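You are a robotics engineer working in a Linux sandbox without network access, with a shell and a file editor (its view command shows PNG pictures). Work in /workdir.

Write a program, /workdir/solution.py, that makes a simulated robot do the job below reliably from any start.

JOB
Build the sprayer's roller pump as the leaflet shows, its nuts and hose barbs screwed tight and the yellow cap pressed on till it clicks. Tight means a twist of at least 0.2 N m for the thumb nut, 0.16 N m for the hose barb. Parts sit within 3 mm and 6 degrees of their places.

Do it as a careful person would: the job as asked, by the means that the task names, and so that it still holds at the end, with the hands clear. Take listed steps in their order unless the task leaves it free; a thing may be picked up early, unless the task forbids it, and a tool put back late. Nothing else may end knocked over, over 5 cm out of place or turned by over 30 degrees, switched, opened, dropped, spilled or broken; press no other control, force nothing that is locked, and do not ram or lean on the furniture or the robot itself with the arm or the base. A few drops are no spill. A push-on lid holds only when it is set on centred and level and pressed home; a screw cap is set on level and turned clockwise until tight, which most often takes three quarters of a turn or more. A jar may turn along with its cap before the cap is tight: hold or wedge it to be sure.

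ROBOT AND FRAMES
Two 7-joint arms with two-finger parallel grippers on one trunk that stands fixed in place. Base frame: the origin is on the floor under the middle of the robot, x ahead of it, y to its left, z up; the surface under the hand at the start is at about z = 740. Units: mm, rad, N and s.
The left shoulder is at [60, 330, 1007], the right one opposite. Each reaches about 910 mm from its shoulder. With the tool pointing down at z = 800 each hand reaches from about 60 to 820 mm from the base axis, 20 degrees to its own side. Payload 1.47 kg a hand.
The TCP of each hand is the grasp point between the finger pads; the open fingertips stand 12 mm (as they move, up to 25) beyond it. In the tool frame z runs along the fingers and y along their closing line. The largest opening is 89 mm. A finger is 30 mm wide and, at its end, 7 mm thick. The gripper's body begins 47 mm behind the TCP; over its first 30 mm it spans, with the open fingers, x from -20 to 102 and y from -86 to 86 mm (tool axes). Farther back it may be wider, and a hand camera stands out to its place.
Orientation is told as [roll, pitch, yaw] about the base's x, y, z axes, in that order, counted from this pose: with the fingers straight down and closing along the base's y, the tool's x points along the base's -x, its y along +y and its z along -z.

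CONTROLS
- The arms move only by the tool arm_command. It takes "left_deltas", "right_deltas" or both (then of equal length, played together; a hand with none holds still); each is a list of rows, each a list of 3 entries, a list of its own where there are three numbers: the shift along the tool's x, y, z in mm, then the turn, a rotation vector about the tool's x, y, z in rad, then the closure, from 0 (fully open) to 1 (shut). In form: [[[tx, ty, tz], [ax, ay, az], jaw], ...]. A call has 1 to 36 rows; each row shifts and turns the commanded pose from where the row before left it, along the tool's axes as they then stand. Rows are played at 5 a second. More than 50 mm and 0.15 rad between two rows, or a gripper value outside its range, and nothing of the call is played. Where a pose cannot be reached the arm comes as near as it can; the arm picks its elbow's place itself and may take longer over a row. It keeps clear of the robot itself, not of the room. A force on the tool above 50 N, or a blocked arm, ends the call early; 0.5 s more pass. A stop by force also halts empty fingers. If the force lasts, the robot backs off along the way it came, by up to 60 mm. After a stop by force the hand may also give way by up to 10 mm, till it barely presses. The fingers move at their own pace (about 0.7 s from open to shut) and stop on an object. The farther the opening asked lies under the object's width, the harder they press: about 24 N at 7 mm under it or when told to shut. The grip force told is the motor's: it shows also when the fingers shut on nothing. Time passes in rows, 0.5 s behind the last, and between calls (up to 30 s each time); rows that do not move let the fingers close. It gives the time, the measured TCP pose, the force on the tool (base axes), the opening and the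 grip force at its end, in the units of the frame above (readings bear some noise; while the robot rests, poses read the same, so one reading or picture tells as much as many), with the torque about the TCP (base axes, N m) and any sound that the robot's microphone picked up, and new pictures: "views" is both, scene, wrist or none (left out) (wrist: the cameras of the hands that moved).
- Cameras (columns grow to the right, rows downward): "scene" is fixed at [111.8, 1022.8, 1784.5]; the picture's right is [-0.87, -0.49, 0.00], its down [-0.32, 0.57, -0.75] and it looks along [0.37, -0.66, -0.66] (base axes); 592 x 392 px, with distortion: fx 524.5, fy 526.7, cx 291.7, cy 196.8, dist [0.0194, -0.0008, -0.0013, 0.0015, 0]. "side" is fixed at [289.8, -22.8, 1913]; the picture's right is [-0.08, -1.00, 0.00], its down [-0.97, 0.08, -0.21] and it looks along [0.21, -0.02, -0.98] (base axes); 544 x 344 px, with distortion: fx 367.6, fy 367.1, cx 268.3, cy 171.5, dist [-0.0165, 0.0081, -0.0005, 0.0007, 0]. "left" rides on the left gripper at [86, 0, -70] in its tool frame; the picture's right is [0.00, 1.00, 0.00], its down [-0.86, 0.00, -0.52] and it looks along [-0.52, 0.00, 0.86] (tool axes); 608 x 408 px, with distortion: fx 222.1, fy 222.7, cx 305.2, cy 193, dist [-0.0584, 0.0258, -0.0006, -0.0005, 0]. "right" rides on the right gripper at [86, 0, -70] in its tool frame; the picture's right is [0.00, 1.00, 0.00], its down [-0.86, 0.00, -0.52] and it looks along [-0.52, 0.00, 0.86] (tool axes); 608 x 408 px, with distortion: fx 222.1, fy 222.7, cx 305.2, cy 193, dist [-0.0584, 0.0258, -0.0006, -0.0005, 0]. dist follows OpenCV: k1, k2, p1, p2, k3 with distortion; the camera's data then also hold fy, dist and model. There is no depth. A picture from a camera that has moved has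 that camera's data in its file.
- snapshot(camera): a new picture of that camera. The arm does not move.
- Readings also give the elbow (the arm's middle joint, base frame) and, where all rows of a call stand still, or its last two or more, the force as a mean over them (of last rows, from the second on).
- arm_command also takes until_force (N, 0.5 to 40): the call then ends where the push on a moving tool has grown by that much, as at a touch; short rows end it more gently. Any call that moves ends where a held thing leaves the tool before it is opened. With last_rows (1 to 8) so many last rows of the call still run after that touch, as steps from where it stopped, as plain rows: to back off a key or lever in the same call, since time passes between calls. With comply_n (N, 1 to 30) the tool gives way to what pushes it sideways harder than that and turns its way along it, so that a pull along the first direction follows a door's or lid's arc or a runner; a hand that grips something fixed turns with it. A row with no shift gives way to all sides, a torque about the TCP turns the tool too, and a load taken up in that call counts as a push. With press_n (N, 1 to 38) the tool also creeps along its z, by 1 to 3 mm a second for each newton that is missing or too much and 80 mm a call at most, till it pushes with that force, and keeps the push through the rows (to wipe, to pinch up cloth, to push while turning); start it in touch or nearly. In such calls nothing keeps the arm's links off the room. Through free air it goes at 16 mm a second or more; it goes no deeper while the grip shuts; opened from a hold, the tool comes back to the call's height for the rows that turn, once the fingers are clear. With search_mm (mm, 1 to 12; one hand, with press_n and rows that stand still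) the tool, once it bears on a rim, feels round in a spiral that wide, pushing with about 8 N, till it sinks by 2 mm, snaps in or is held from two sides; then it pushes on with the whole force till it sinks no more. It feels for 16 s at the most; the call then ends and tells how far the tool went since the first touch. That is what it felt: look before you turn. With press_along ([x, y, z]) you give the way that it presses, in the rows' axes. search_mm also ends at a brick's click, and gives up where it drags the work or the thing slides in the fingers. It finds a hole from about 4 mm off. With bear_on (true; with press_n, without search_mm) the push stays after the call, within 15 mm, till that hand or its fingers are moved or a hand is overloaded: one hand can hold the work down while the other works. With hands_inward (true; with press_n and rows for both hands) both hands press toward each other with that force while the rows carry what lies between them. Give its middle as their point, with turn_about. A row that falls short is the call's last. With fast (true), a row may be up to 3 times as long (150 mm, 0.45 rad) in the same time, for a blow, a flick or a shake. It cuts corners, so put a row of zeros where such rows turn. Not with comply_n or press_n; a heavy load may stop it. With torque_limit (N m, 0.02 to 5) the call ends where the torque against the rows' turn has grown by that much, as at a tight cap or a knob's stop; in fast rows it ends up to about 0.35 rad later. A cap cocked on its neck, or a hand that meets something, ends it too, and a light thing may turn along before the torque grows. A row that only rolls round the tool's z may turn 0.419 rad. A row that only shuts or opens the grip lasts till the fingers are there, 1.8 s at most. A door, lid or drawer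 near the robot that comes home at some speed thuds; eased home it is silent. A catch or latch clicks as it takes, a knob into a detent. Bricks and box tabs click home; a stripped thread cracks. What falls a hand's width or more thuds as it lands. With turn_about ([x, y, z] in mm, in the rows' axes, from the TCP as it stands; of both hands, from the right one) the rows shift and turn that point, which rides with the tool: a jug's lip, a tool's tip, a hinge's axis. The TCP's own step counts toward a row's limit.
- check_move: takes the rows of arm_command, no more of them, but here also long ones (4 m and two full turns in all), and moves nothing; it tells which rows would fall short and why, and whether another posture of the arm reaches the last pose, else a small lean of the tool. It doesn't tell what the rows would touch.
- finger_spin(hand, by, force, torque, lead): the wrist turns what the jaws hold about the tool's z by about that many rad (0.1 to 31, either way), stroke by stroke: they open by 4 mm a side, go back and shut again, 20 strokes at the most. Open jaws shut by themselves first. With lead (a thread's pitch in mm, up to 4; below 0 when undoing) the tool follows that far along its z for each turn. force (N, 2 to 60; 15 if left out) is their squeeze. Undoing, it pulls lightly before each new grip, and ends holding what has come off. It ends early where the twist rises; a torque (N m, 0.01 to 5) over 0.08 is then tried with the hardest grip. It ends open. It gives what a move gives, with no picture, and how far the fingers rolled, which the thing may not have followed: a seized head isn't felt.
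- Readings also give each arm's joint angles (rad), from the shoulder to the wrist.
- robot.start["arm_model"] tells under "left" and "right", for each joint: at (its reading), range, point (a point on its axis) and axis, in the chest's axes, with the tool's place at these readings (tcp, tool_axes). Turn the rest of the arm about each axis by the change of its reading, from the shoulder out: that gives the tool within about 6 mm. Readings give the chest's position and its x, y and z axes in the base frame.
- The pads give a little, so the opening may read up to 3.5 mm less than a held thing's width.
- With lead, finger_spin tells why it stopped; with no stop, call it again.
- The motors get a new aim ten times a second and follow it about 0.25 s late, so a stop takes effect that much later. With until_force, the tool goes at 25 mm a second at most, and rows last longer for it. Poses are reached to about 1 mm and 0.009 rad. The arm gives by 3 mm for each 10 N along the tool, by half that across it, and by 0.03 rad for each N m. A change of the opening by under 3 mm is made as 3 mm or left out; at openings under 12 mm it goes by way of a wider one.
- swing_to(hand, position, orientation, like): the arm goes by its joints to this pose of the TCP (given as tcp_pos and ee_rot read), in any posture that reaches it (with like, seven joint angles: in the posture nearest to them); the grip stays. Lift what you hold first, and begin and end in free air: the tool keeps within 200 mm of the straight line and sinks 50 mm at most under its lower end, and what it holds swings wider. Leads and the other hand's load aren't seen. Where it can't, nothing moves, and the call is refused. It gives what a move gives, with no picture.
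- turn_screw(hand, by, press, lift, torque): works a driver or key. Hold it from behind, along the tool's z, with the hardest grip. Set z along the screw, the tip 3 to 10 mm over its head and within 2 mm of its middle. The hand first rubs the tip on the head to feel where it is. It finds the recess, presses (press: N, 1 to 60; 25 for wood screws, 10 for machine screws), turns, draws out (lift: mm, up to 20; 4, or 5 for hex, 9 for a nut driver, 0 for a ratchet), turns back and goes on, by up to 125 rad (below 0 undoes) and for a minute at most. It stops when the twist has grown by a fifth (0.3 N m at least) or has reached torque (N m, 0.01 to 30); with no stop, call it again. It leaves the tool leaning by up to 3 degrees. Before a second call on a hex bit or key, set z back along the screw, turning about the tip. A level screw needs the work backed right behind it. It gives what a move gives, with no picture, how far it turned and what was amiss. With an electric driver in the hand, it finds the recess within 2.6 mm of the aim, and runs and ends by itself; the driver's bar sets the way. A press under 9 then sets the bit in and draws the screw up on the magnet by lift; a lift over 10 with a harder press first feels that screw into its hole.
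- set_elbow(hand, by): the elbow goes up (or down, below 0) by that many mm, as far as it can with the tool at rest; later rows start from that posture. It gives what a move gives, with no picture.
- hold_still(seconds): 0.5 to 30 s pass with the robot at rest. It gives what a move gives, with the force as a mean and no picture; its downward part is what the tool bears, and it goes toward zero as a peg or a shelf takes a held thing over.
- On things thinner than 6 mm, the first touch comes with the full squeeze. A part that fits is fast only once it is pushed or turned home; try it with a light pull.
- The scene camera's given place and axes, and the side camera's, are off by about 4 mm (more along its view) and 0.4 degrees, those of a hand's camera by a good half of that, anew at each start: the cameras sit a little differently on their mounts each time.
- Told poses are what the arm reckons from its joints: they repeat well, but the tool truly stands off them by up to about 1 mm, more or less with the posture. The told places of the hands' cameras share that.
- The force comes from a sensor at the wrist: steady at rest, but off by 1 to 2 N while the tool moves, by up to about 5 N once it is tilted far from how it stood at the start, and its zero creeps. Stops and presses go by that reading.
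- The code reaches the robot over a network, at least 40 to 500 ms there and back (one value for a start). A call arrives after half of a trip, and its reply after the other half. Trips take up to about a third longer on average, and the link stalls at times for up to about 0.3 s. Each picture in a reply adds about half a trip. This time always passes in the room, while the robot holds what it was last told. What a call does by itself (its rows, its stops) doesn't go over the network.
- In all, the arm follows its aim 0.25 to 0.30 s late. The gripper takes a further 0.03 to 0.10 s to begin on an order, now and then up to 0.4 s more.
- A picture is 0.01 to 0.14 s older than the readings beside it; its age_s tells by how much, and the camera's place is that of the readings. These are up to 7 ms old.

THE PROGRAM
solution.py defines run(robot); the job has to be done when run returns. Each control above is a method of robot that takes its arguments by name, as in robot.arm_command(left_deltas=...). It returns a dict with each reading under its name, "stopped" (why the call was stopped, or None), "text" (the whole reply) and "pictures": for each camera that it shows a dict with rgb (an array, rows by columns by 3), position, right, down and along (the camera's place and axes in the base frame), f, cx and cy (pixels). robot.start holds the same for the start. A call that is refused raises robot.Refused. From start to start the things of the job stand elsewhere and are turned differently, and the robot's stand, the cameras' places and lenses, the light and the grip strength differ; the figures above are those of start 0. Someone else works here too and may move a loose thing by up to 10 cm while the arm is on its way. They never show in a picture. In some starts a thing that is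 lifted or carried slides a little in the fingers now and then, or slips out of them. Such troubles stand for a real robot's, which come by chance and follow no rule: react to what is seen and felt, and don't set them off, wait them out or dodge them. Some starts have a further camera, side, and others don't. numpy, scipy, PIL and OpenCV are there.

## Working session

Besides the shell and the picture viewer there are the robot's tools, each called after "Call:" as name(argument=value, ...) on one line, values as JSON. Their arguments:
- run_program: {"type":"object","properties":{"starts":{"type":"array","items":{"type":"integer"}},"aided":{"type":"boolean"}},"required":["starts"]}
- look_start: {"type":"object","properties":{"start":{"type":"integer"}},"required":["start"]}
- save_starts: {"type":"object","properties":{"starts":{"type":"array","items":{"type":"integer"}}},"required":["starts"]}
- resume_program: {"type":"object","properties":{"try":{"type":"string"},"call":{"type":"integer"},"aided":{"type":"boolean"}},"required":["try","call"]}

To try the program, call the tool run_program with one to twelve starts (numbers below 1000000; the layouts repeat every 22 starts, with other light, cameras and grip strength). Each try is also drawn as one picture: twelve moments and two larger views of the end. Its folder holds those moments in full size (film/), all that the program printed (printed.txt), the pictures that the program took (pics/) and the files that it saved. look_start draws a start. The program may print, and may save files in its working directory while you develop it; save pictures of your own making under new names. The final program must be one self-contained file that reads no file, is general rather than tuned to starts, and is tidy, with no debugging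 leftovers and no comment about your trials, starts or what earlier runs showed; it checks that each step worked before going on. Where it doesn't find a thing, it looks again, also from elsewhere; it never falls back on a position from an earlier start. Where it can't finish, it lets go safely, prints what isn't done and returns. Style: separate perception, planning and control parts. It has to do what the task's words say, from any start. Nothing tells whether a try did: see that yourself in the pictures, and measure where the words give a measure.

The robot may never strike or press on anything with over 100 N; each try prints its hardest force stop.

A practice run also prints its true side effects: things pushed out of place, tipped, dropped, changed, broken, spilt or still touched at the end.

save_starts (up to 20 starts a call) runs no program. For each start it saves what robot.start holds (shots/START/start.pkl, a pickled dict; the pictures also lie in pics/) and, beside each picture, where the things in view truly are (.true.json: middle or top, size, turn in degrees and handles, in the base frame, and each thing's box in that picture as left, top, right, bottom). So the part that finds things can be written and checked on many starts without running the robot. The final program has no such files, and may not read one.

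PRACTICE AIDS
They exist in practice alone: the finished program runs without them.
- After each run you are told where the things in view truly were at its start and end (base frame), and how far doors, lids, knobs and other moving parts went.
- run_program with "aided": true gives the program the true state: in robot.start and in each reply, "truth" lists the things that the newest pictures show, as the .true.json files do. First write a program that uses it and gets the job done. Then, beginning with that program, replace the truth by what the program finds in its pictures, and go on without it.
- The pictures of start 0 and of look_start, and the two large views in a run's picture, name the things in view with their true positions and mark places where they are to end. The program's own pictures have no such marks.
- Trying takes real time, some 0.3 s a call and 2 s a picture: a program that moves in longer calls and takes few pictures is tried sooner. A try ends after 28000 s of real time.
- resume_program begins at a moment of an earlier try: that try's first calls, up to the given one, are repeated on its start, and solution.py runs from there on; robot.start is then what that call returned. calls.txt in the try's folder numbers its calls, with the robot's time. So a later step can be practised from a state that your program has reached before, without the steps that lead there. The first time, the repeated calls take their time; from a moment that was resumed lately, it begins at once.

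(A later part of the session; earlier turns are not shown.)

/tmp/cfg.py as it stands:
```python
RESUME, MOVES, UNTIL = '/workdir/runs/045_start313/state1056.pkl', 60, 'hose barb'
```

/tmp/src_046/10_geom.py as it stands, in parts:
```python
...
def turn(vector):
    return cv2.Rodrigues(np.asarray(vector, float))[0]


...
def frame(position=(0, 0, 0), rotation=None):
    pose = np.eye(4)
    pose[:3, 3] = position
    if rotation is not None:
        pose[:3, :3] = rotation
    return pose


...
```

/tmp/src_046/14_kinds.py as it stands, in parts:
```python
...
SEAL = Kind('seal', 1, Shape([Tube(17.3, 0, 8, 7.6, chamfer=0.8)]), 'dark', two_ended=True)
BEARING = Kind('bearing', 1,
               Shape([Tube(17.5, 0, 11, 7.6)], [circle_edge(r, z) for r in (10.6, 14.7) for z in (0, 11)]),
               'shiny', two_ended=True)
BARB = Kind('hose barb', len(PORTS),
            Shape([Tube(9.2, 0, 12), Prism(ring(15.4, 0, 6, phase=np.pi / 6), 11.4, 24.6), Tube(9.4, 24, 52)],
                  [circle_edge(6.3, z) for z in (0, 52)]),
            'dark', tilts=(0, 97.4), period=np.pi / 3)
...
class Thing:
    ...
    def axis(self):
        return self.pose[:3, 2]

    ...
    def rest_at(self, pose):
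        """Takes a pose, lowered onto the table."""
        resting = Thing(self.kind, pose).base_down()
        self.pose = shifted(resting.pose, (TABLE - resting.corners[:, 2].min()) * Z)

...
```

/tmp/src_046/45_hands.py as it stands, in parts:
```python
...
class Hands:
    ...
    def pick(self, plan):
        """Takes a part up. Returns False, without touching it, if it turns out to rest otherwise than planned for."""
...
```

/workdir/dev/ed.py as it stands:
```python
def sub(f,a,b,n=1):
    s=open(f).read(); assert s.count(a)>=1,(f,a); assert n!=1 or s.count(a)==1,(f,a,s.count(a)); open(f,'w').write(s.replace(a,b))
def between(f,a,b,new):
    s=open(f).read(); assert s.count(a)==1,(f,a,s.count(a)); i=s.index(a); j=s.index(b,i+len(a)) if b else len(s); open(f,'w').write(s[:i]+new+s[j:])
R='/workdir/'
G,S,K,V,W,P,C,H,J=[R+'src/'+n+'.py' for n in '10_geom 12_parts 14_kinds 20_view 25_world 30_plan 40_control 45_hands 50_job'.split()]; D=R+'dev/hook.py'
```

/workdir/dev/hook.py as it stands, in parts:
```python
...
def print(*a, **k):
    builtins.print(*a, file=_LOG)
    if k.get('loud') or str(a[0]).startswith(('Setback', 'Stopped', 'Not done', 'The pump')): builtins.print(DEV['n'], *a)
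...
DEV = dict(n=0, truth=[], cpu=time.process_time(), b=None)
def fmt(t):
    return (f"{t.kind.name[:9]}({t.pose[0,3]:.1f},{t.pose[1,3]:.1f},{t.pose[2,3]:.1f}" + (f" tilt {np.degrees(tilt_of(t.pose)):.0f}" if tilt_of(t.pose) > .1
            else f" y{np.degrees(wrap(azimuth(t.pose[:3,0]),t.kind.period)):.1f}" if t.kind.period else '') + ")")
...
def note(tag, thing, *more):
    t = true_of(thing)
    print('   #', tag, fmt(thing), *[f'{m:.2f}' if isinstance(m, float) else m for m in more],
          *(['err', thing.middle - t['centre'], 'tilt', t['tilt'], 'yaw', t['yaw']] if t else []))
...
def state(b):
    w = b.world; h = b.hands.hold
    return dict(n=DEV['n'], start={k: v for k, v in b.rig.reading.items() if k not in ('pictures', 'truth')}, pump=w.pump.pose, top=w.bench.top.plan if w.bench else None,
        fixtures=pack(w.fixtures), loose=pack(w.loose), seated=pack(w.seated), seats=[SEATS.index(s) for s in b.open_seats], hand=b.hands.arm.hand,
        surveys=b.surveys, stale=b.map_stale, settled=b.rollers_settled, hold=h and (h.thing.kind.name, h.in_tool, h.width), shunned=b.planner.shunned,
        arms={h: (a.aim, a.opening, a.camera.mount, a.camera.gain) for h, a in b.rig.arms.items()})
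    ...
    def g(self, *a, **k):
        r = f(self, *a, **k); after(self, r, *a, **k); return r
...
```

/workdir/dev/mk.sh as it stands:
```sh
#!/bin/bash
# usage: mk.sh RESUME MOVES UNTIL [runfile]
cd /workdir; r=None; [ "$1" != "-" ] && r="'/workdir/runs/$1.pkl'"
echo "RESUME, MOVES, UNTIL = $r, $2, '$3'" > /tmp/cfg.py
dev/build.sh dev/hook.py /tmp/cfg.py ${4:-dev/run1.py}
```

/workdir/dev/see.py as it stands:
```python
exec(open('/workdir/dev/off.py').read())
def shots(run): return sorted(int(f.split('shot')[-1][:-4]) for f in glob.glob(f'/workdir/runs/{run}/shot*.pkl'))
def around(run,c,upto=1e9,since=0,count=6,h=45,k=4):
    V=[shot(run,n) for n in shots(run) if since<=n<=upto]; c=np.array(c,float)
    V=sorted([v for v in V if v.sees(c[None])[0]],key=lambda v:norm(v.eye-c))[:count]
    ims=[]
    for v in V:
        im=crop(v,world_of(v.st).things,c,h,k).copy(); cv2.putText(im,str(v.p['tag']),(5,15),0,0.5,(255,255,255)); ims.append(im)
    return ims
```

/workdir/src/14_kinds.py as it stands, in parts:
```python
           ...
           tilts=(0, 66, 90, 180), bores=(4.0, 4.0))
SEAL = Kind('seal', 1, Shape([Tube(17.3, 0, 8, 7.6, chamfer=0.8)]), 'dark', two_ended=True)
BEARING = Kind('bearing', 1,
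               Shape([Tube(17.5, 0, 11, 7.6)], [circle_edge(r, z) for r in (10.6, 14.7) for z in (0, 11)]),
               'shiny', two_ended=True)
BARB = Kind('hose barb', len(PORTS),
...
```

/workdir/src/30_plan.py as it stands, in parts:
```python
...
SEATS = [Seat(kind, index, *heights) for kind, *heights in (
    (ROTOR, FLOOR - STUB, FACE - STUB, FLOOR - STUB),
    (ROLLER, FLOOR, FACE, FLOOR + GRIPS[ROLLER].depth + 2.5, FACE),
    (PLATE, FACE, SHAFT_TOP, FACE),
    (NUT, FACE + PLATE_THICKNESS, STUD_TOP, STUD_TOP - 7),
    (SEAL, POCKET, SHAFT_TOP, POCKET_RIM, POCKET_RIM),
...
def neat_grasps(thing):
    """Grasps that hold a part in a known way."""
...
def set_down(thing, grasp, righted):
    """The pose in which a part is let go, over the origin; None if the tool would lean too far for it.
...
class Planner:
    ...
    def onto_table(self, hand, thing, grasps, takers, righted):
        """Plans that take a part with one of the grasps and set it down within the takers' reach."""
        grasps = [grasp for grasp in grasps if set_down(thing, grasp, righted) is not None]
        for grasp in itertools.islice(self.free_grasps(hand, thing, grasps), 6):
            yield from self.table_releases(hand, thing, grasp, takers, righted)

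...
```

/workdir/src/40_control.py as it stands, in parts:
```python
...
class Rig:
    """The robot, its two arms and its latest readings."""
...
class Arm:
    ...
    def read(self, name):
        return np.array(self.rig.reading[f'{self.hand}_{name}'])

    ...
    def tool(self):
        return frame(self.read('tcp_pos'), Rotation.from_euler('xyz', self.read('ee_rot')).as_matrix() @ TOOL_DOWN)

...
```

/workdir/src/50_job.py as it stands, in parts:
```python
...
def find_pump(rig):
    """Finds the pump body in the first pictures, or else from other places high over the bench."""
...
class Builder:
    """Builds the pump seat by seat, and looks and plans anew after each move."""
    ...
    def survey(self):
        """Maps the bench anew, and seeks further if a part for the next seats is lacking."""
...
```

```bash
cd /workdir; grep -n -E "== state|plan|Setback|perched|TRUE|heard" runs/047_start313/log.txt | cut -c1-190 | head -70
```

```text
1:== state 1056 next seal 5
3:   # TRUE NEW 1058 shaft seal [586.0, 139.0, 838.0] 135
4:   # TRUE NEW 1058 thumb nut [710.0, 131.0, 752.0] 67
27:   # perched seal(582.8,139.1,835.8 tilt 44) 1.18 err [-0.46  0.34  0.65] tilt 135 yaw -45.0
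28:== state 1098 next seal 5
29:Setback? no: rake left seal(582.8,139.1,835.8 tilt 44) [14.78 22.48  0.  ]
35:== state 1103 next seal 5
38:   # TRUE NEW 1106 shaft seal [596.0, 151.0, 841.0] 90
61:   # perched seal(599.3,151.9,841.1 tilt 90) 1.14 err [-0.53 -0.12  0.08] tilt 90 yaw -75.0
62:== state 1146 next seal 5
63:   # plan left seal(599.3,151.9,841.1 tilt 90) lean 0 face 15 open 49/35 cost 9.2 -> [423.23 151.41 776.74]
79:== state 1161 next seal 5
80:   # plan left seal(429.3,146.2,757.3 tilt 89) lean -25 face 16 open 49/35 cost 8.5 -> [429.76 127.86 765.05]
96:== state 1176 next seal 5
97:   # plan left seal(424.8,145.7,740.0) lean 0 face -60 open 49/35 cost 1.5 -> 0
111:Setback: DROPPED the seal.
112:== state 1189 next seal 5
115:   # TRUE NEW 1192 shaft seal [647.0, 120.0, 827.0] 0
137:   # perched seal(646.3,120.0,823.5) 1.28 err [-0.77  0.    0.54] tilt 0 yaw -160.0
138:== state 1231 next seal 5
139:   # plan left seal(646.3,120.0,823.5) lean 17 face -30 open 49/35 cost 8.6 -> [428.25  99.4  771.8 ]
155:== state 1246 next seal 5
156:   # plan left seal(425.2,109.4,740.0) lean 0 face -45 open 49/35 cost 1.6 -> 0
170:Setback: DROPPED the seal.
171:== state 1259 next seal 5
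174:   # TRUE NEW 1262 shaft seal [572.0, 76.0, 848.0] 16
197:   # perched seal(570.6,75.9,844.3 tilt 15) 1.31 err [-0.79  0.76  0.13] tilt 16 yaw 94.0
198:== state 1302 next seal 5
199:   # plan left seal(570.6,75.9,844.3 tilt 15) lean -15 face 54 open 49/35 cost 3.3 -> 0
214:Setback: DROPPED the seal.
215:== state 1316 next seal 5
218:   # TRUE NEW 1319 shaft seal [602.0, 150.0, 827.0] 180
241:   # perched seal(601.7,150.3,823.7) 1.27 err [-0.32  0.19  0.65] tilt 180 yaw 128.0
242:== state 1359 next seal 5
243:Setback? no: rake left seal(601.7,150.3,823.7) [-1.37 11.63  0.  ]
251:== state 1366 next seal 5
254:   # TRUE NEW 1369 shaft seal [599.0, 159.0, 827.0] 180
276:   # perched seal(599.0,159.2,823.5) 1.26 err [-0.01  0.13  0.52] tilt 180 yaw 128.0
277:== state 1408 next seal 5
278:   # plan left seal(599.0,159.2,823.5) lean 24 face -165 open 49/35 cost 9.1 -> [425.7  145.88 770.19]
294:== state 1423 next seal 5
295:   # plan left seal(424.5,144.9,740.1) lean 0 face 30 open 49/35 cost 1.9 -> 0
322:== state 1446 next bearing 4
323:   # plan left bearing(731.8,300.4,739.8) lean 0 face 30 open 49/35 cost 2.2 -> 0
337:Setback: DROPPED the bearing.
338:== state 1459 next bearing 4
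341:   # TRUE NEW 1462 pump bearing [626.0, 84.0, 839.0] 43
364:   # perched bearing(622.4,86.3,835.1 tilt 43) 1.08 err [-0.33  0.41  0.11] tilt 43 yaw 73.0
365:== state 1502 next bearing 4
366:   # plan left bearing(622.4,86.3,835.1 tilt 43) lean 0 face -30 open 49/35 cost 7.2 -> [429.32  58.76 769.32]
382:== state 1517 next bearing 4
383:   # plan left bearing(424.8,75.8,740.0) lean 0 face -45 open 49/35 cost 1.9 -> 0
397:Setback: DROPPED the bearing.
398:== state 1530 next bearing 4
401:   # TRUE NEW 1533 pump bearing [1038.0, 666.0, 757.0] 86
402:   # TRUE NEW 1533 thumb nut [721.0, 125.0, 753.0] 90
425:   # perched bearing(599.6,99.9,828.2) 0.24 err [-439.3  -567.18   76.7 ] tilt 85 yaw 64.0
427:== state 1573 next bearing 4
451:   # perched bearing(599.5,99.7,828.2) 0.26 err [-439.4  -567.25   76.67] tilt 85 yaw 64.0
455:== state 1619 next bearing 4
481:   # perched bearing(599.7,99.9,828.3) 0.26 err [-439.31 -567.17   76.77] tilt 85 yaw 64.0
483:== state 1663 next bearing 4
507:   # perched bearing(599.6,99.6,828.1) 0.25 err [-439.35 -567.35   76.6 ] tilt 85 yaw 64.0
509:== state 1705 next bearing 4
532:   # perched bearing(599.6,99.7,828.2) 0.24 err [-439.29 -567.29   76.69] tilt 85 yaw 64.0
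537:== state 1750 next bearing 4
562:   # perched bearing(599.8,99.8,828.4) 0.28 err [-439.19 -567.15   76.87] tilt 85 yaw 64.0
564:== state 1793 next bearing 4
588:   # perched bearing(599.6,99.8,828.3) 0.27 err [-439.31 -567.19   76.78] tilt 85 yaw 64.0
590:== state 1835 next bearing 4
```

```bash
cd /workdir; cp -r src /tmp/src_047; cat dev/maps.py; python - <<'E'
exec(open('/workdir/dev/ed.py').read())
sub(K,"""chamfer=0.8)]), 'dark', two_ended=True)""","""chamfer=0.8)]), 'dark', tilts=(0, 90), two_ended=True)""")
sub(K,"""               'shiny', two_ended=True)""","""               'shiny', tilts=(0, 90), two_ended=True)""")
E
cat > dev/x13.py <<'E'
def run(robot):
    try:
        rig = Rig(robot); b = Builder(rig, find_pump(rig)); DEV['b'] = b; b.survey(); w = b.world; rng = np.random.default_rng()
        for kind in (SEAL, BEARING):
            t = next(t for t in w.loose if t.kind is kind)
            t.pose = t.pose @ frame(kind.height * Z, turn(X * np.pi))
            G = [g for g in neat_grasps(t) if g.tool[2, 0] > 0.6]
            plans = [p for h in b.rig.arms for p in itertools.islice(b.planner.onto_table(h, t, G, [h], True), 8)]
            if not plans: t.rest_at(t.pose); print('Setback: no plan', kind.name); continue
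            plan = plans[rng.integers(len(plans))]
            if b.hands.pick(plan): b.hands.set_down(plan.release); print('Setback: no, stood', fmt(t))
        for _ in range(2):
            pickle.dump(state(b), open(f"state{DEV['n']}.pkl", 'wb')); b.survey()
            for t in w.loose:
                if t.kind in (SEAL, BEARING, BARB): note('found', t)
        b.open_seats = [s for s in SEATS if s.kind is SEAL]
        for kind in (SEAL, BEARING):
            for _ in range(3):
                T = [t for t in w.loose if t.kind is kind]
                if not T or T[0].axis[2] > .99: break
                plan = b.planner.plan(T, [s for s in SEATS if s.kind is kind], b.hands.arm.hand)
                if plan and b.hands.pick(plan): b.hands.set_down(plan.release)
            print('Setback: no, ends', kind.name, [fmt(t) for t in T])
    except Exception: print(traceback.format_exc(), loud=True)
E
dev/mk.sh - 200 x dev/x13.py
```

```text
exec(open('/workdir/dev/see.py').read())
import re,os
def surveys(pat):
    out=[]
    for d in sorted(sum([glob.glob(f'/workdir/runs/{p}') for p in pat.split(',')],[])):
        run=os.path.basename(d); a=None; m=False
        for l in open(d+'/log.txt'):
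            if l.startswith('== state'):
                n=int(l.split()[2])
                if m and n-a>30: out.append((run,a,n))
                a=n; m=False
            elif '# map' in l: m=True
    return out
def load_survey(run,a,b):
    st=pickle.load(open(f'/workdir/runs/{run}/state{b}.pkl','rb')); V=[]; T={}; cams={}
    for n in [n for n in shots(run) if a<n<=b][:20]:
        p=pickle.load(open(f'/workdir/runs/{run}/shot{n}.pkl','rb')); p['rgb']=cv2.imdecode(p['png'],1); h=p['cam']
        if h not in cams: cams[h]=c=Camera(p,np.eye(4)); _,_,c.mount,c.gain=st['arms'][h]
        v=View(p,cams[h],tool_of(p['read'],h),p['read'][h+'_width']); v.rgb=np.clip(v.image,0,255).astype(np.uint8); v.p=p; v.st=st; v.hand=h; V.append(v)
        for t in p['truth'] or []:
            for k in [k for k in T if k[0]==t['name'] and norm(np.subtract(k[1],t['centre']))<4]: del T[k]
            T[(t['name'],tuple(t['centre']))]=t
    w=world_of(st); w.fixtures,w.loose=[],[]
    return V,w,[t for t in T.values() if t['name'] in NAMES]
def check(key):
    global detect
    V,w,T=load_survey(*key); SC=[]; _d=detect
    def detect(*a,**k):
        r=_d(*a,**k); SC.extend(r); return r
    t0=time.process_time(); w.map_bench(V); dt=time.process_time()-t0; detect=_d; out=[]; errs=[]
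    for t in T:
        k=NAMES[t['name']]; c=np.array(t['centre'])
        if any(x.kind is k and norm(x.middle-c)<8 for x in w.seated): continue
        m=min([x for x in w.loose if x.kind is k],key=lambda x:norm(x.middle-c),default=None); e=norm(m.middle-c) if m else 99
        errs.append(min(e,5))
        if e>3.2 or abs(np.degrees(tilt_of(m.pose))-t['tilt'])%(180 if k.two_ended else 999)%168>12: out.append(f"{k.name} true {c} {t['tilt']} got {fmt(m) if e<40 else None}")
    return ' '.join(map(str,[key[0][1:],key[1],'%.0fs e%.1f'%(dt,np.mean(errs or [0])),{k.name:w.lacking(k) for k in PARTS+(ROLLER_RACK,ROTOR_BLOCK,TENT) if w.lacking(k)} or '',[fmt(t,sc) for sc,t in SC if t in w.things and sc<1.15] or '',
        ('unused',[fmt(t,sc) for sc,t in SC if t not in w.things and sc>0.9]) if any(t not in w.things and sc>0.9 for sc,t in SC) else '',out or '']))
if __name__=='__main__':
    from multiprocessing import Pool
    cv2.setNumThreads(1)
    keys=surveys(sys.argv[1]); keys=eval(sys.argv[2]) if len(sys.argv)>2 else keys
    with Pool(2) as p:
        for r in p.imap(check,keys): print(r,flush=True)
2456 solution.py
```

Call:
run_program(starts=[309,314,320,325], aided=true)

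```text
start 309: the program ran to its end; ended at 405 s after 176 calls; force stops 0; side effects: none; picture: runs/048_start309/film.png
truly, at the start (base frame, mm): slotted rotor middle [726.0, 124.0, 795.0], turned -98.0 degrees; pump roller middle [388.0, 46.0, 762.0], turned 23.0 degrees; pump roller middle [465.0, -301.0, 762.0], turned -54.0 degrees; pump roller middle [442.0, -37.0, 762.0], turned -46.0 degrees; pump roller middle [738.0, -176.0, 762.0], turned 15.0 degrees; pump roller middle [467.0, 5.0, 762.0], turned 58.0 degrees; pump roller middle [675.0, -222.0, 762.0], turned 102.0 degrees; pump roller middle [352.0, -16.0, 762.0], turned -25.0 degrees; pump roller middle [417.0, -151.0, 762.0], turned 38.0 degrees; end plate middle [613.0, 466.0, 752.0], turned 66.0 degrees; shaft seal middle [474.0, 115.0, 744.0], turned 65.0 degrees; pump bearing middle [721.0, 324.0, 745.0], turned 177.0 degrees; thumb nut middle [748.0, 265.0, 751.0], turned 43.0 degrees; thumb nut middle [422.0, -239.0, 751.0], turned 135.0 degrees; thumb nut middle [754.0, -7.0, 751.0], turned -147.0 degrees; thumb nut middle [684.0, -148.0, 751.0], turned -8.0 degrees
truly, at the end (base frame, mm): 
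59 Setback: no, stood seal(359.1,180.0,757.3 tilt 90)
77 Setback: no, stood bearing(666.5,288.5,757.3 tilt 90)
176 Setback: no, ends seal ['seal(354.2,179.5,740.1)']
176 Setback: no, ends bearing []

start 314: the program ran to its end; ended at 370 s after 178 calls; force stops 0; side effects: none; picture: runs/048_start314/film.png
truly, at the start (base frame, mm): slotted rotor middle [374.0, 275.0, 795.0], turned 172.0 degrees; pump roller middle [679.0, -72.0, 762.0], turned 151.0 degrees; pump roller middle [481.0, -46.0, 762.0], turned -151.0 degrees; pump roller middle [643.0, -237.0, 762.0], turned -68.0 degrees; pump roller middle [777.0, -270.0, 762.0], turned 32.0 degrees; pump roller middle [474.0, 249.0, 762.0], turned -99.0 degrees; pump roller middle [753.0, 186.0, 762.0], turned -41.0 degrees; pump roller middle [788.0, -149.0, 762.0], turned -12.0 degrees; pump roller middle [729.0, 113.0, 762.0], turned 42.0 degrees; end plate middle [582.0, 611.0, 752.0], turned 66.0 degrees; shaft seal middle [816.0, 524.0, 744.0], turned 32.0 degrees; pump bearing middle [911.0, 455.0, 745.0], turned 77.0 degrees; thumb nut middle [749.0, -98.0, 751.0], turned 93.0 degrees; thumb nut middle [595.0, -215.0, 751.0], turned -128.0 degrees; thumb nut middle [690.0, -10.0, 751.0], turned 96.0 degrees; thumb nut middle [656.0, -146.0, 751.0], turned 133.0 degrees
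truly, at the end (base frame, mm): slotted rotor middle [374.0, 275.0, 795.0], turned 172.0 degrees; pump roller middle [679.0, -72.0, 762.0], turned 151.0 degrees; pump roller middle [481.0, -46.0, 762.0], turned -151.0 degrees; pump roller middle [643.0, -237.0, 762.0], turned -68.0 degrees; pump roller middle [777.0, -270.0, 762.0], turned 32.0 degrees; pump roller middle [474.0, 249.0, 762.0], turned -99.0 degrees; pump roller middle [753.0, 186.0, 762.0], turned -41.0 degrees; pump roller middle [788.0, -149.0, 762.0], turned -12.0 degrees; pump roller middle [729.0, 113.0, 762.0], turned 42.0 degrees; end plate middle [582.0, 611.0, 752.0], turned 66.0 degrees; shaft seal middle [389.0, 530.0, 744.0], turned 129.0 degrees; pump bearing middle [638.0, 389.0, 758.0], turned 150.0 degrees; thumb nut middle [749.0, -98.0, 751.0], turned 93.0 degrees; thumb nut middle [595.0, -215.0, 751.0], turned -128.0 degrees; thumb nut middle [690.0, -10.0, 751.0], turned 96.0 degrees; thumb nut middle [656.0, -146.0, 751.0], turned 133.0 degrees
56 Setback: no, stood seal(669.1,463.2,757.2 tilt 90)
73 Setback: no, stood bearing(637.8,394.9,757.3 tilt 90)
172 Setback: no, ends seal ['seal(389.5,530.1,740.0)']
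178 Traceback (most recent call last):
  File "solution.py", line 2454, in run
    if plan and b.hands.pick(plan): b.hands.set_down(plan.release)
                ~~~~~~~~~~~~^^^^^^
  File "solution.py", line 1937, in pick
    raise Setback(f'the {thing.kind.name} is not where it was')
<run_path>.Setback: the bearing is not where it was

start 320: the program ran to its end; ended at 391 s after 171 calls; force stops 0; side effects: none; picture: runs/048_start320/film.png
truly, at the start (base frame, mm): slotted rotor middle [357.0, 215.0, 792.0], turned 103.0 degrees; pump roller middle [729.0, 146.0, 762.0], turned -25.0 degrees; pump roller middle [395.0, -123.0, 762.0], turned 24.0 degrees; pump roller middle [484.0, -341.0, 762.0], turned 11.0 degrees; pump roller middle [476.0, -24.0, 762.0], turned -81.0 degrees; pump roller middle [598.0, -407.0, 762.0], turned 68.0 degrees; pump roller middle [732.0, -29.0, 762.0], turned 161.0 degrees; pump roller middle [780.0, -139.0, 762.0], turned 178.0 degrees; pump roller middle [724.0, -289.0, 762.0], turned 110.0 degrees; end plate middle [711.0, 579.0, 752.0], turned -20.0 degrees; shaft seal middle [733.0, 260.0, 744.0], turned -172.0 degrees; pump bearing middle [620.0, 316.0, 745.0], turned 38.0 degrees; thumb nut middle [747.0, 86.0, 751.0], turned -7.0 degrees; thumb nut middle [451.0, 98.0, 751.0], turned -168.0 degrees; thumb nut middle [574.0, -324.0, 751.0], turned 71.0 degrees; thumb nut middle [693.0, -138.0, 751.0], turned 10.0 degrees
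truly, at the end (base frame, mm): slotted rotor middle [357.0, 215.0, 792.0], turned 103.0 degrees; pump roller middle [729.0, 146.0, 762.0], turned -25.0 degrees; pump roller middle [395.0, -123.0, 762.0], turned 24.0 degrees; pump roller middle [484.0, -341.0, 762.0], turned 11.0 degrees; pump roller middle [476.0, -24.0, 762.0], turned -81.0 degrees; pump roller middle [598.0, -407.0, 762.0], turned 68.0 degrees; pump roller middle [732.0, -29.0, 762.0], turned 161.0 degrees; pump roller middle [780.0, -139.0, 762.0], turned 178.0 degrees; pump roller middle [724.0, -289.0, 762.0], turned 110.0 degrees; end plate middle [711.0, 579.0, 752.0], turned -20.0 degrees; shaft seal middle [494.0, 354.0, 744.0], turned 135.0 degrees; pump bearing middle [671.0, 319.0, 758.0], turned 180.0 degrees; thumb nut middle [747.0, 86.0, 751.0], turned -7.0 degrees; thumb nut middle [451.0, 98.0, 751.0], turned -168.0 degrees; thumb nut middle [574.0, -324.0, 751.0], turned 71.0 degrees; thumb nut middle [693.0, -138.0, 751.0], turned 10.0 degrees
57 Setback: no, stood seal(491.1,352.8,757.2 tilt 90)
72 Setback: no, stood bearing(670.0,314.2,757.5 tilt 90)
171 Setback: no, ends seal ['seal(494.7,354.5,740.1)']
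171 Setback: no, ends bearing []

start 325: the program ran to its end; ended at 376 s after 180 calls; force stops 0; side effects: none; picture: runs/048_start325/film.png
truly, at the start (base frame, mm): slotted rotor middle [695.0, 317.0, 795.0], turned -76.0 degrees; pump roller middle [446.0, 134.0, 762.0], turned 107.0 degrees; pump roller middle [462.0, -31.0, 762.0], turned -174.0 degrees; pump roller middle [774.0, -34.0, 762.0], turned -93.0 degrees; pump roller middle [356.0, -136.0, 762.0], turned 97.0 degrees; pump roller middle [410.0, -205.0, 762.0], turned 82.0 degrees; pump roller middle [786.0, -154.0, 762.0], turned -22.0 degrees; pump roller middle [712.0, -13.0, 762.0], turned -99.0 degrees; pump roller middle [757.0, -211.0, 762.0], turned 47.0 degrees; end plate middle [612.0, 602.0, 752.0], turned 102.0 degrees; shaft seal middle [503.0, 462.0, 744.0], turned -52.0 degrees; pump bearing middle [451.0, 213.0, 745.0], turned -127.0 degrees; thumb nut middle [412.0, 45.0, 751.0], turned 35.0 degrees; thumb nut middle [661.0, -290.0, 751.0], turned 160.0 degrees; thumb nut middle [738.0, 67.0, 751.0], turned 157.0 degrees; thumb nut middle [647.0, -51.0, 751.0], turned -179.0 degrees
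truly, at the end (base frame, mm): slotted rotor middle [695.0, 317.0, 795.0], turned -76.0 degrees; pump roller middle [446.0, 134.0, 762.0], turned 107.0 degrees; pump roller middle [462.0, -31.0, 762.0], turned -174.0 degrees; pump roller middle [774.0, -34.0, 762.0], turned -93.0 degrees; pump roller middle [356.0, -136.0, 762.0], turned 97.0 degrees; pump roller middle [410.0, -205.0, 762.0], turned 82.0 degrees; pump roller middle [786.0, -154.0, 762.0], turned -22.0 degrees; pump roller middle [712.0, -13.0, 762.0], turned -99.0 degrees; pump roller middle [757.0, -211.0, 762.0], turned 47.0 degrees; end plate middle [612.0, 602.0, 752.0], turned 102.0 degrees; shaft seal middle [390.0, 495.0, 744.0], turned -60.0 degrees; pump bearing middle [323.0, 105.0, 758.0], turned -60.0 degrees; thumb nut middle [412.0, 45.0, 751.0], turned 35.0 degrees; thumb nut middle [661.0, -290.0, 751.0], turned 160.0 degrees; thumb nut middle [738.0, 67.0, 751.0], turned 157.0 degrees; thumb nut middle [647.0, -51.0, 751.0], turned -179.0 degrees
57 Setback: no, stood seal(496.0,463.8,757.1 tilt 90)
74 Setback: no, stood bearing(324.8,112.8,757.5 tilt 90)
175 Setback: no, ends seal ['seal(389.4,495.2,740.1)']
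180 Traceback (most recent call last):
  File "solution.py", line 2454, in run
    if plan and b.hands.pick(plan): b.hands.set_down(plan.release)
                ~~~~~~~~~~~~^^^^^^
  File "solution.py", line 1937, in pick
    raise Setback(f'the {thing.kind.name} is not where it was')
<run_path>.Setback: the bearing is not where it was
```

```bash
cd /workdir; ls; ls dev; diff -r /tmp/src_047 src; cat dev/build.sh; ls runs | tail -8
```

```text
dev
pics
runs
shots
solution.py
src
start0
truths.txt
against.py
base0.py
build.sh
calib.py
collect.py
cover.py
diag.py
drops.py
ed.py
hook.py
kin0.py
light.py
m_grip.py
m_parts.py
m_parts2.py
m_pump.py
maps.py
mk.sh
off.py
perch.py
plain.py
run1.py
see.py
sh.py
sum.sh
surv.py
t_map.py
t_plan.py
t_world.py
truth.py
vis0.py
worlds
x1.py
x10.py
x11.py
x12.py
x13.py
x2.py
x3.py
x4.py
x5.py
x6.py
x7.py
x8.py
x9.py
diff -r /tmp/src_047/14_kinds.py src/14_kinds.py
60c60
< SEAL = Kind('seal', 1, Shape([Tube(17.3, 0, 8, 7.6, chamfer=0.8)]), 'dark', two_ended=True)
---
> SEAL = Kind('seal', 1, Shape([Tube(17.3, 0, 8, 7.6, chamfer=0.8)]), 'dark', tilts=(0, 90), two_ended=True)
63c63
<                'shiny', two_ended=True)
---
>                'shiny', tilts=(0, 90), two_ended=True)
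#!/bin/bash
# usage: build.sh [extra dev files...]
cd /workdir; cat src/*.py "$@" > solution.py; python -m py_compile solution.py && rm -rf __pycache__; wc -l solution.py
045_start322
045_start326
046_start326
047_start313
048_start309
048_start314
048_start320
048_start325
```

```bash
cd /workdir; cat src/12_parts.py src/14_kinds.py
```

```text
# The pump body stands on the table; x points away from the side that bears the lettering.
BASE_TOP, FLOOR, FACE, STUD_TOP, PORT_TOP = 8.0, 30.6, 75.5, 98.4, 56.1
BORE_RADIUS, BORE_CENTRE = 44.6, (-2.0, 0.0)
STUDS = ring(58.0, 0, 4, phase=np.pi / 4)
PORTS = np.array([[0, 100.0, 0], [0, -100.0, 0]])
SLOTS, SLOT_RADIUS = 8, 32.8
STUB, PLATE_THICKNESS, POCKET_FLOOR, BOSS_TOP = 18.0, 8.0, 7.6, 24.0
THREAD_LENGTH = 11.0

BODY = Shape(
    [box(-78.3, 78.3, -133.3, 133.3, 0, BASE_TOP),
     Tube(67.6, BASE_TOP, FACE, BORE_RADIUS, bore_centre=BORE_CENTRE),
     Tube(60, BASE_TOP, FLOOR, 7.7, plain=True)]
    + [Tube(3.8, FACE, STUD_TOP, centre=stud[:2]) for stud in STUDS]
    + [Tube(18.5, BASE_TOP, PORT_TOP, 10.3, centre=port[:2]) for port in PORTS]
    + [Tube(14, BASE_TOP, 42, centre=port[:2] * share, plain=True) for port in PORTS for share in (0.75, 1)]
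    + [Tube(7, BASE_TOP, 13, centre=(x, y), plain=True) for x in (-66, 66) for y in (-121, 121)],
    [circle_edge(7.7, FLOOR), circle_edge(48.8, FACE), circle_edge(51.2, FACE)])
RACK = Shape([box(-47.5, 47.5, -89.5, 89.5, 0, 15)],
             holes=[Tube(10.1, 4, 15, centre=(25 * i, 22 * j)) for i in (-1, 1) for j in (-3, -1, 1, 3)])
BLOCK = Shape([box(-42.5, 42.5, -42.5, 42.5, 0, 24.3)], holes=[Tube(8.3, 2, 24.3)])

# The leaflet leans on a stand. A wedge round both is drawn out along its foot edge; LEAFLET_STANDING sets it up.
LEAFLET_WIDTH = 431.0
LEAFLET = Shape([Prism([(-2, 0), (197, 0), (172, 270), (116, 270)], -LEAFLET_WIDTH / 2, LEAFLET_WIDTH / 2)])
LEAFLET_STANDING = frame(rotation=turn(X * np.pi / 2))


def fingertip(width):
    """How far the fingertips stand beyond the TCP: they swing on parallel links."""
    return np.sqrt(54.7 ** 2 - (width / 2 - 9.4) ** 2) - 29.6


# The gripper's solids are drawn out along the tool's x; GRIPPER_IN_TOOL takes them to the tool frame.
GRIPPER_IN_TOOL = frame(rotation=np.column_stack([Y, Z, X]))
CAMERA_IN_TOOL, CAMERA_SIGHT = np.array([86.0, 0.0, -70.0]), unit([-0.52, 0.0, 0.86])


@functools.lru_cache(maxsize=None)
def gripper(width):
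    """The gripper at an opening in whole mm. The first four solids are the fingers."""
    half, tip = width / 2, fingertip(width)
    pads = [box(*sorted(side * (half + y) for y in (0, thick)), tip - back, tip - front, -15.3, 15.3)
            for thick, front, back in ((7, 0, 12), (13.5, 12, 50)) for side in (-1, 1)]
    link = np.array([(half + 14, tip - 42), (half + 3, tip - 50), (45, -92), (66 + half / 2, tip - 80)])
    links = [Prism(link, -12, 12), Prism(link[::-1] * [-1, 1], -12, 12)]
    body = [box(-55, 55, -85, -47, -24, 30), box(-52, 52, -150, -85, -37, 38), box(-19, 19, -123, -84, -59, -37)]
    camera = [box(-15, 15, -102, -63, 78, 113), box(-8, 8, -130, -85, 38, 78)]
    return Shape(pads + links + body + camera)


@functools.lru_cache(maxsize=None)
def gripper_skin(width):
    """Points on the fingers, and on the rest of the gripper, in the tool frame."""
    skins = []
    for index, solid in enumerate(gripper(width).solids):
        c = solid.corners()
        spacing = 5 if index < 4 else 9
        counts = [int(np.ceil(norm(c[k] - c[0]) / spacing)) + 1 for k in (1, 3, 4)]
        grid = np.stack(np.meshgrid(*[np.linspace(0, 1, n) for n in counts]), -1).reshape(-1, 3)
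        u, v, w = grid[((grid == 0) | (grid == 1)).any(axis=1)].T[..., None]
        flat = (1 - v) * ((1 - u) * c[0] + u * c[1]) + v * ((1 - u) * c[3] + u * c[2])
        skins.append(apply(GRIPPER_IN_TOOL, flat + w * (c[4] - c[0])))
    return np.vstack(skins[:4]), np.vstack(skins[4:])


class Kinematics:
    """An arm's joints. Postures are sought with the elbow straight up, the third joint at zero."""

    FREE = [0, 1, 3, 4, 5, 6]
    LEAST_BEND = 0.6
    WRIST_GAP = 225.0

    def __init__(self, model, chest):
        self.home = np.array(model['at'])
        self.limits = np.array(model['range'])
        self.points = apply(chest, model['point'])
        self.axes = unit(model['axis']) @ chest[:3, :3].T
        self.tool = chest @ frame(model['tcp'], Rotation.from_matrix(np.transpose(model['tool_axes'])).as_matrix())
        self.shoulder = self.points[0]

    def forward(self, angles):
        """Tool poses, joint points and joint axes for rows of joint angles."""
        count = len(angles)
        chain = np.tile(np.eye(4), (count, 1, 1))
        points, axes = np.zeros((count, 7, 3)), np.zeros((count, 7, 3))
        for i, (point, axis) in enumerate(zip(self.points, self.axes)):
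            points[:, i] = chain[:, :3, :3] @ point + chain[:, :3, 3]
            axes[:, i] = chain[:, :3, :3] @ axis
            link = np.tile(np.eye(4), (count, 1, 1))
            link[:, :3, :3] = Rotation.from_rotvec(np.outer(angles[:, i] - self.home[i], axis)).as_matrix()
            link[:, :3, 3] = point - link[:, :3, :3] @ point
            chain = chain @ link
        return chain @ self.tool, points, axes

    def solve(self, poses):
        """Joint angles for tool poses, and which of them are well within the arm's reach."""
        poses = np.asarray(poses).reshape(-1, 4, 4)
        out = poses[:, :3, 3] - 200 * poses[:, :3, 2] - self.shoulder
        bearing = np.arctan2(out[:, 1], out[:, 0])
        angles = np.tile([0, 0.3, 0, 1.8, 0, 1.0, 0], (len(poses), 1))
        angles[:, 0] = bearing * np.sign(self.axes[0, 2])
        tools, _, axes = self.forward(angles)
        across = np.cross(tools[:, :3, 1], poses[:, :3, 1])
        angles[:, 6] = np.arctan2(np.sum(across * axes[:, 6], 1), np.sum(tools[:, :3, 1] * poses[:, :3, 1], 1))
        for _ in range(25):
            tools, points, axes = self.forward(angles)
            spin = Rotation.from_matrix(poses[:, :3, :3] @ tools[:, :3, :3].transpose(0, 2, 1)).as_rotvec()
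            error = np.hstack([(poses[:, :3, 3] - tools[:, :3, 3]) / 300, spin])
            if norm(error).max() < 1e-3:
                break
            lever = np.cross(axes, tools[:, None, :3, 3] - points) / 300
            effect = np.concatenate([lever, axes], axis=2)[:, self.FREE]
            step = np.linalg.solve(effect @ effect.transpose(0, 2, 1) + 5e-4 * np.eye(6), effect @ error[..., None])
            angles[:, self.FREE] += step[..., 0] / np.maximum(1, abs(step).max(axis=1) / 0.4)
        angles[:, 6] = wrap(angles[:, 6])
        within = ((angles > self.limits[:, 0] + 0.15) & (angles < self.limits[:, 1] - 0.15)).all(axis=1)
        at_ease = (angles[:, 3] > self.LEAST_BEND) & (angles[:, 5] > -0.4)
        return angles, within & at_ease & (norm(error) < 4e-3) & self.clear_of_robot(points[:, 5])

    def clear_of_robot(self, wrists):
        """Which places of the wrist keep it away from the trunk and from the other arm's shoulder."""
        return np.all([norm(wrists[:, :2] - post) > self.WRIST_GAP for post in (0, self.shoulder[:2] * [1, -1])], 0)

    def reaches(self, pose):
        return bool(self.solve(pose)[1].all())

    def within_reach(self, pose):
        """The pose, moved toward or away from the shoulder as far as it takes for the arm to reach it."""
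        inward = unit((self.shoulder - pose[:3, 3]) * [1, 1, 0])
        steps = sorted(range(-100, 400, 10), key=abs)
        poses = [pose] if self.reaches(pose) else [shifted(pose, step * inward) for step in steps]
        return poses[int(self.solve(poses)[1].argmax())]

    def balls(self, angles):
        """Centres of balls, 50 mm in radius, that cover wrist and forearm."""
        tools, points, axes = self.forward(np.atleast_2d(angles))
        elbow, wrist = points[:, 3], points[:, 5]
        neck = [tools[:, :3, 3] - back * tools[:, :3, 2] for back in (175, 210, 245)]
        forearm = [wrist + share * (elbow - wrist) + side * 45 * axes[:, 5]
                   for share in (0, 0.2, 0.4, 0.7) for side in (-1, 1)]
        return np.stack(neck + forearm + [(neck[2] + wrist) / 2], axis=1)


class Kind:
    """A kind of thing: its shape and colour, and the tilts at which it can rest on a level top.

    period is the turn about its axis after which it looks the same, 0 for a round thing.
    levels are the heights at which other things can rest on it.
    spots are (colour, points, weight): the points show in that colour, or do not if the weight is below 0.
    bores are the radii of the holes in its bottom and top, 0 for a closed end, where these tell it from a like thing.
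    """

    def __init__(self, name, count, shape, colour, tilts=(0,), period=0.0, levels=(), two_ended=False, bores=()):
        self.name, self.count, self.shape, self.colour = name, count, shape, colour
        self.tilts, self.period, self.levels, self.two_ended = np.radians(tilts), period, levels, two_ended
        self.height, self.bores = float(shape.corners[:, 2].max()), bores
        self.spots = self.skin_spots()
        self.skin = np.vstack([np.linspace(*np.split(solid.corners(), 2), 9).reshape(-1, 3) for solid in shape.solids])

    def rests(self):
        """Lists of rotations in which the thing can rest: one for each tilt and, if it leans, each quarter circle."""
        step = min(0.3, 9 / self.shape.reach)
        spins = np.linspace(0, self.period, int(np.ceil(self.period / step)) or 1, endpoint=False)
        for tilt in self.tilts:
            if tilt % np.pi == 0:
                yield [turn(Z * spin) @ turn(Y * tilt) for spin in spins]
                continue
            for yaws in np.split(np.arange(24) * np.pi / 12, 4)[2 * self.two_ended:]:
                yield [turn(Z * yaw) @ turn(Y * tilt) @ turn(Z * spin)
                       for yaw in yaws for spin in (spins if self.shape.reach > 50 else [0])]

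    def skin_spots(self):
        """The thing's colour is to show just under its skin, and not a little way outside it."""
        depth = float(np.clip(self.shape.reach / 20, 1.5, 3))
        low, high = self.shape.corners.min(0) - 4 * depth, self.shape.corners.max(0) + 4 * depth
        points = np.random.default_rng(0).uniform(low, high, (6000, 3))
        distance = self.shape.distance(points) / depth
        count = int(np.clip(2.5 * self.shape.reach, 50, 150))
        return [(self.colour, points[(distance < -0.7) & (distance > -2)][:count], 1.5),
                (self.colour, points[(distance > 1.5) & (distance < 3) & (points[:, 2] > 0)][:count], -0.6)]


PUMP = Kind('pump body', 1, BODY, 'red', period=np.pi, levels=(BASE_TOP,))
PUMP.spots = [('red', np.vstack([ring(14.5, PORT_TOP, 8, port) for port in PORTS]), 0.5),
              ('pale', ring(59, FACE, 24), 0.5),
              ('table', box(-72, 72, -127, 127, 0, 4).corners(), -0.3),
              ('table', box(-84, 84, -139, 139, 0, 4).corners(), 0.3)]
ROLLER_RACK = Kind('rack', 1, RACK, 'wood', period=np.pi, levels=(4.0, 15.0))
ROTOR_BLOCK = Kind('block', 1, BLOCK, 'wood', period=np.pi / 2, levels=(6.3, 24.3))
ROTOR = Kind('rotor', 1,
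             Shape([SlottedDrum(41.5, STUB, 61.6, SLOTS, SLOT_RADIUS, 10.0), Tube(7.5, 0, 111, chamfer=1.5)]),
             'brown', tilts=(0, 25, 90), period=2 * np.pi / SLOTS)
ROLLER = Kind('roller', SLOTS, Shape([Tube(9.5, 0, 44, chamfer=1.2)]), 'pale', tilts=(0, 90), two_ended=True)
PLATE = Kind('end plate', 1,
             Shape([Tube(67.5, 0, PLATE_THICKNESS, 17.7), Tube(23.6, PLATE_THICKNESS - 1, BOSS_TOP, 17.7),
                    Tube(20, 0, POCKET_FLOOR, 8.0, plain=True)],
                   [circle_edge(8.0, POCKET_FLOOR)] + [circle_edge(4.6, PLATE_THICKNESS, stud) for stud in STUDS]),
             'pale', period=np.pi / 2)
NUT = Kind('thumb nut', len(STUDS), Shape([Tube(7.8, 0, 11.5, 4.0), Tube(12.7, 11, 23, 4.0)]), 'yellow',
           tilts=(0, 66, 90, 180), bores=(4.0, 4.0))
SEAL = Kind('seal', 1, Shape([Tube(17.3, 0, 8, 7.6, chamfer=0.8)]), 'dark', tilts=(0, 90), two_ended=True)
BEARING = Kind('bearing', 1,
               Shape([Tube(17.5, 0, 11, 7.6)], [circle_edge(r, z) for r in (10.6, 14.7) for z in (0, 11)]),
               'shiny', tilts=(0, 90), two_ended=True)
BARB = Kind('hose barb', len(PORTS),
            Shape([Tube(9.2, 0, 12), Prism(ring(15.4, 0, 6, phase=np.pi / 6), 11.4, 24.6), Tube(9.4, 24, 52)],
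                  [circle_edge(6.3, z) for z in (0, 52)]),
            'dark', tilts=(0, 97.4), period=np.pi / 3)
CAP = Kind('cap', 1, Shape([Tube(12.2, 0, 21.5, chamfer=1.2)], [circle_edge(7.8, 0)]), 'yellow',
           tilts=(0, 90, 180), bores=(7.8, 0.0))
ROTOR_TEETH = np.vstack([ring(r, z, SLOTS, phase=np.pi / SLOTS) for r in (18, 28, 38) for z in (22, 58)])
ROTOR.spots[0] = ('brown', ROTOR_TEETH, 1.0)
ROTOR.spots.append(('grey', np.vstack([ring(3, z, 3) for z in (85, 97, 108)]), 1.0))
PLATE.spots.append(('pale', STUDS + 0.7 * PLATE_THICKNESS * Z, -0.4))
TENT = Kind('leaflet', 1, LEAFLET, 'pale')
LARGE_PARTS, SMALL_PARTS = (ROTOR, PLATE), (ROLLER, NUT, CAP, BEARING, BARB, SEAL)
SHAFT_TOP = FLOOR - STUB + ROTOR.height

# Parts that sink in are known by a circle of some colour and radius on their end face.
END_FACES = {ROLLER: ('pale', 3.5), SEAL: ('dark', 12.5), BEARING: ('orange', 12.6)}

# Against the pump's bare metal, some parts stand out by other colours than on the table.
SPOTS_ON_PUMP = {ROLLER: [('ivory', points, weight) for _, points, weight in ROLLER.spots],
                 BEARING: [('orange', ring(12.6, BEARING.height, 16), 1.5), ('orange', ring(17, 5, 16), -0.6),
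                           ('orange', ring(4, BEARING.height, 6), -0.6)]}


class Thing:
    """A thing of some kind at a pose."""

    def __init__(self, kind, pose):
        self.kind, self.pose = kind, pose

    @property
    def middle(self):
        return apply(self.pose, self.kind.shape.middle)

    @property
    def axis(self):
        return self.pose[:3, 2]

    @property
    def corners(self):
        return apply(self.pose, self.kind.shape.corners)

    def base_down(self):
        """The same thing, with the lower of two like ends counted as its base."""
        flipped = self.kind.two_ended and self.axis[2] < 0
        return Thing(self.kind, self.pose @ frame(self.kind.height * Z, turn(X * np.pi))) if flipped else self

    def rest_at(self, pose):
        """Takes a pose, lowered onto the table."""
        resting = Thing(self.kind, pose).base_down()
        self.pose = shifted(resting.pose, (TABLE - resting.corners[:, 2].min()) * Z)

    def other_rests(self):
        """The thing in the same place, tipped into the other ways in which it might rest."""
        across = unit(np.cross(Z, self.axis)) if abs(self.axis[2]) < 0.99 else X
        tilts = [tilt * side for tilt in self.kind.tilts for side in (1, -1)[:1 + (0 < tilt < np.pi)]]
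        for tilt in tilts:
            if abs(tilt - tilt_of(self.pose)) > 0.2 and (np.sin(tilt) ** 2 > 0.5) == (abs(self.axis[2]) < 0.7):
                other = Thing(self.kind, turned(self.pose, across * (tilt - tilt_of(self.pose)), self.middle))
                other.pose = shifted(other.pose, (self.corners[:, 2].min() - other.corners[:, 2].min()) * Z)
                yield other

    def slid(self):
        """A lying thing, slid some way along its length to either side."""
        way = unit(self.axis * [1, 1, 0]) * self.kind.height
        return [Thing(self.kind, shifted(self.pose, share * way)) for share in (-0.4, -0.2, 0.2, 0.4)
                if abs(self.axis[2]) < 0.5]

    def distance(self, points):
        return self.kind.shape.distance(apply(inverse(self.pose), points))

    def hides(self, points, eye):
        back = inverse(self.pose)
        return self.kind.shape.hides(apply(back, points), apply(back, eye))
```

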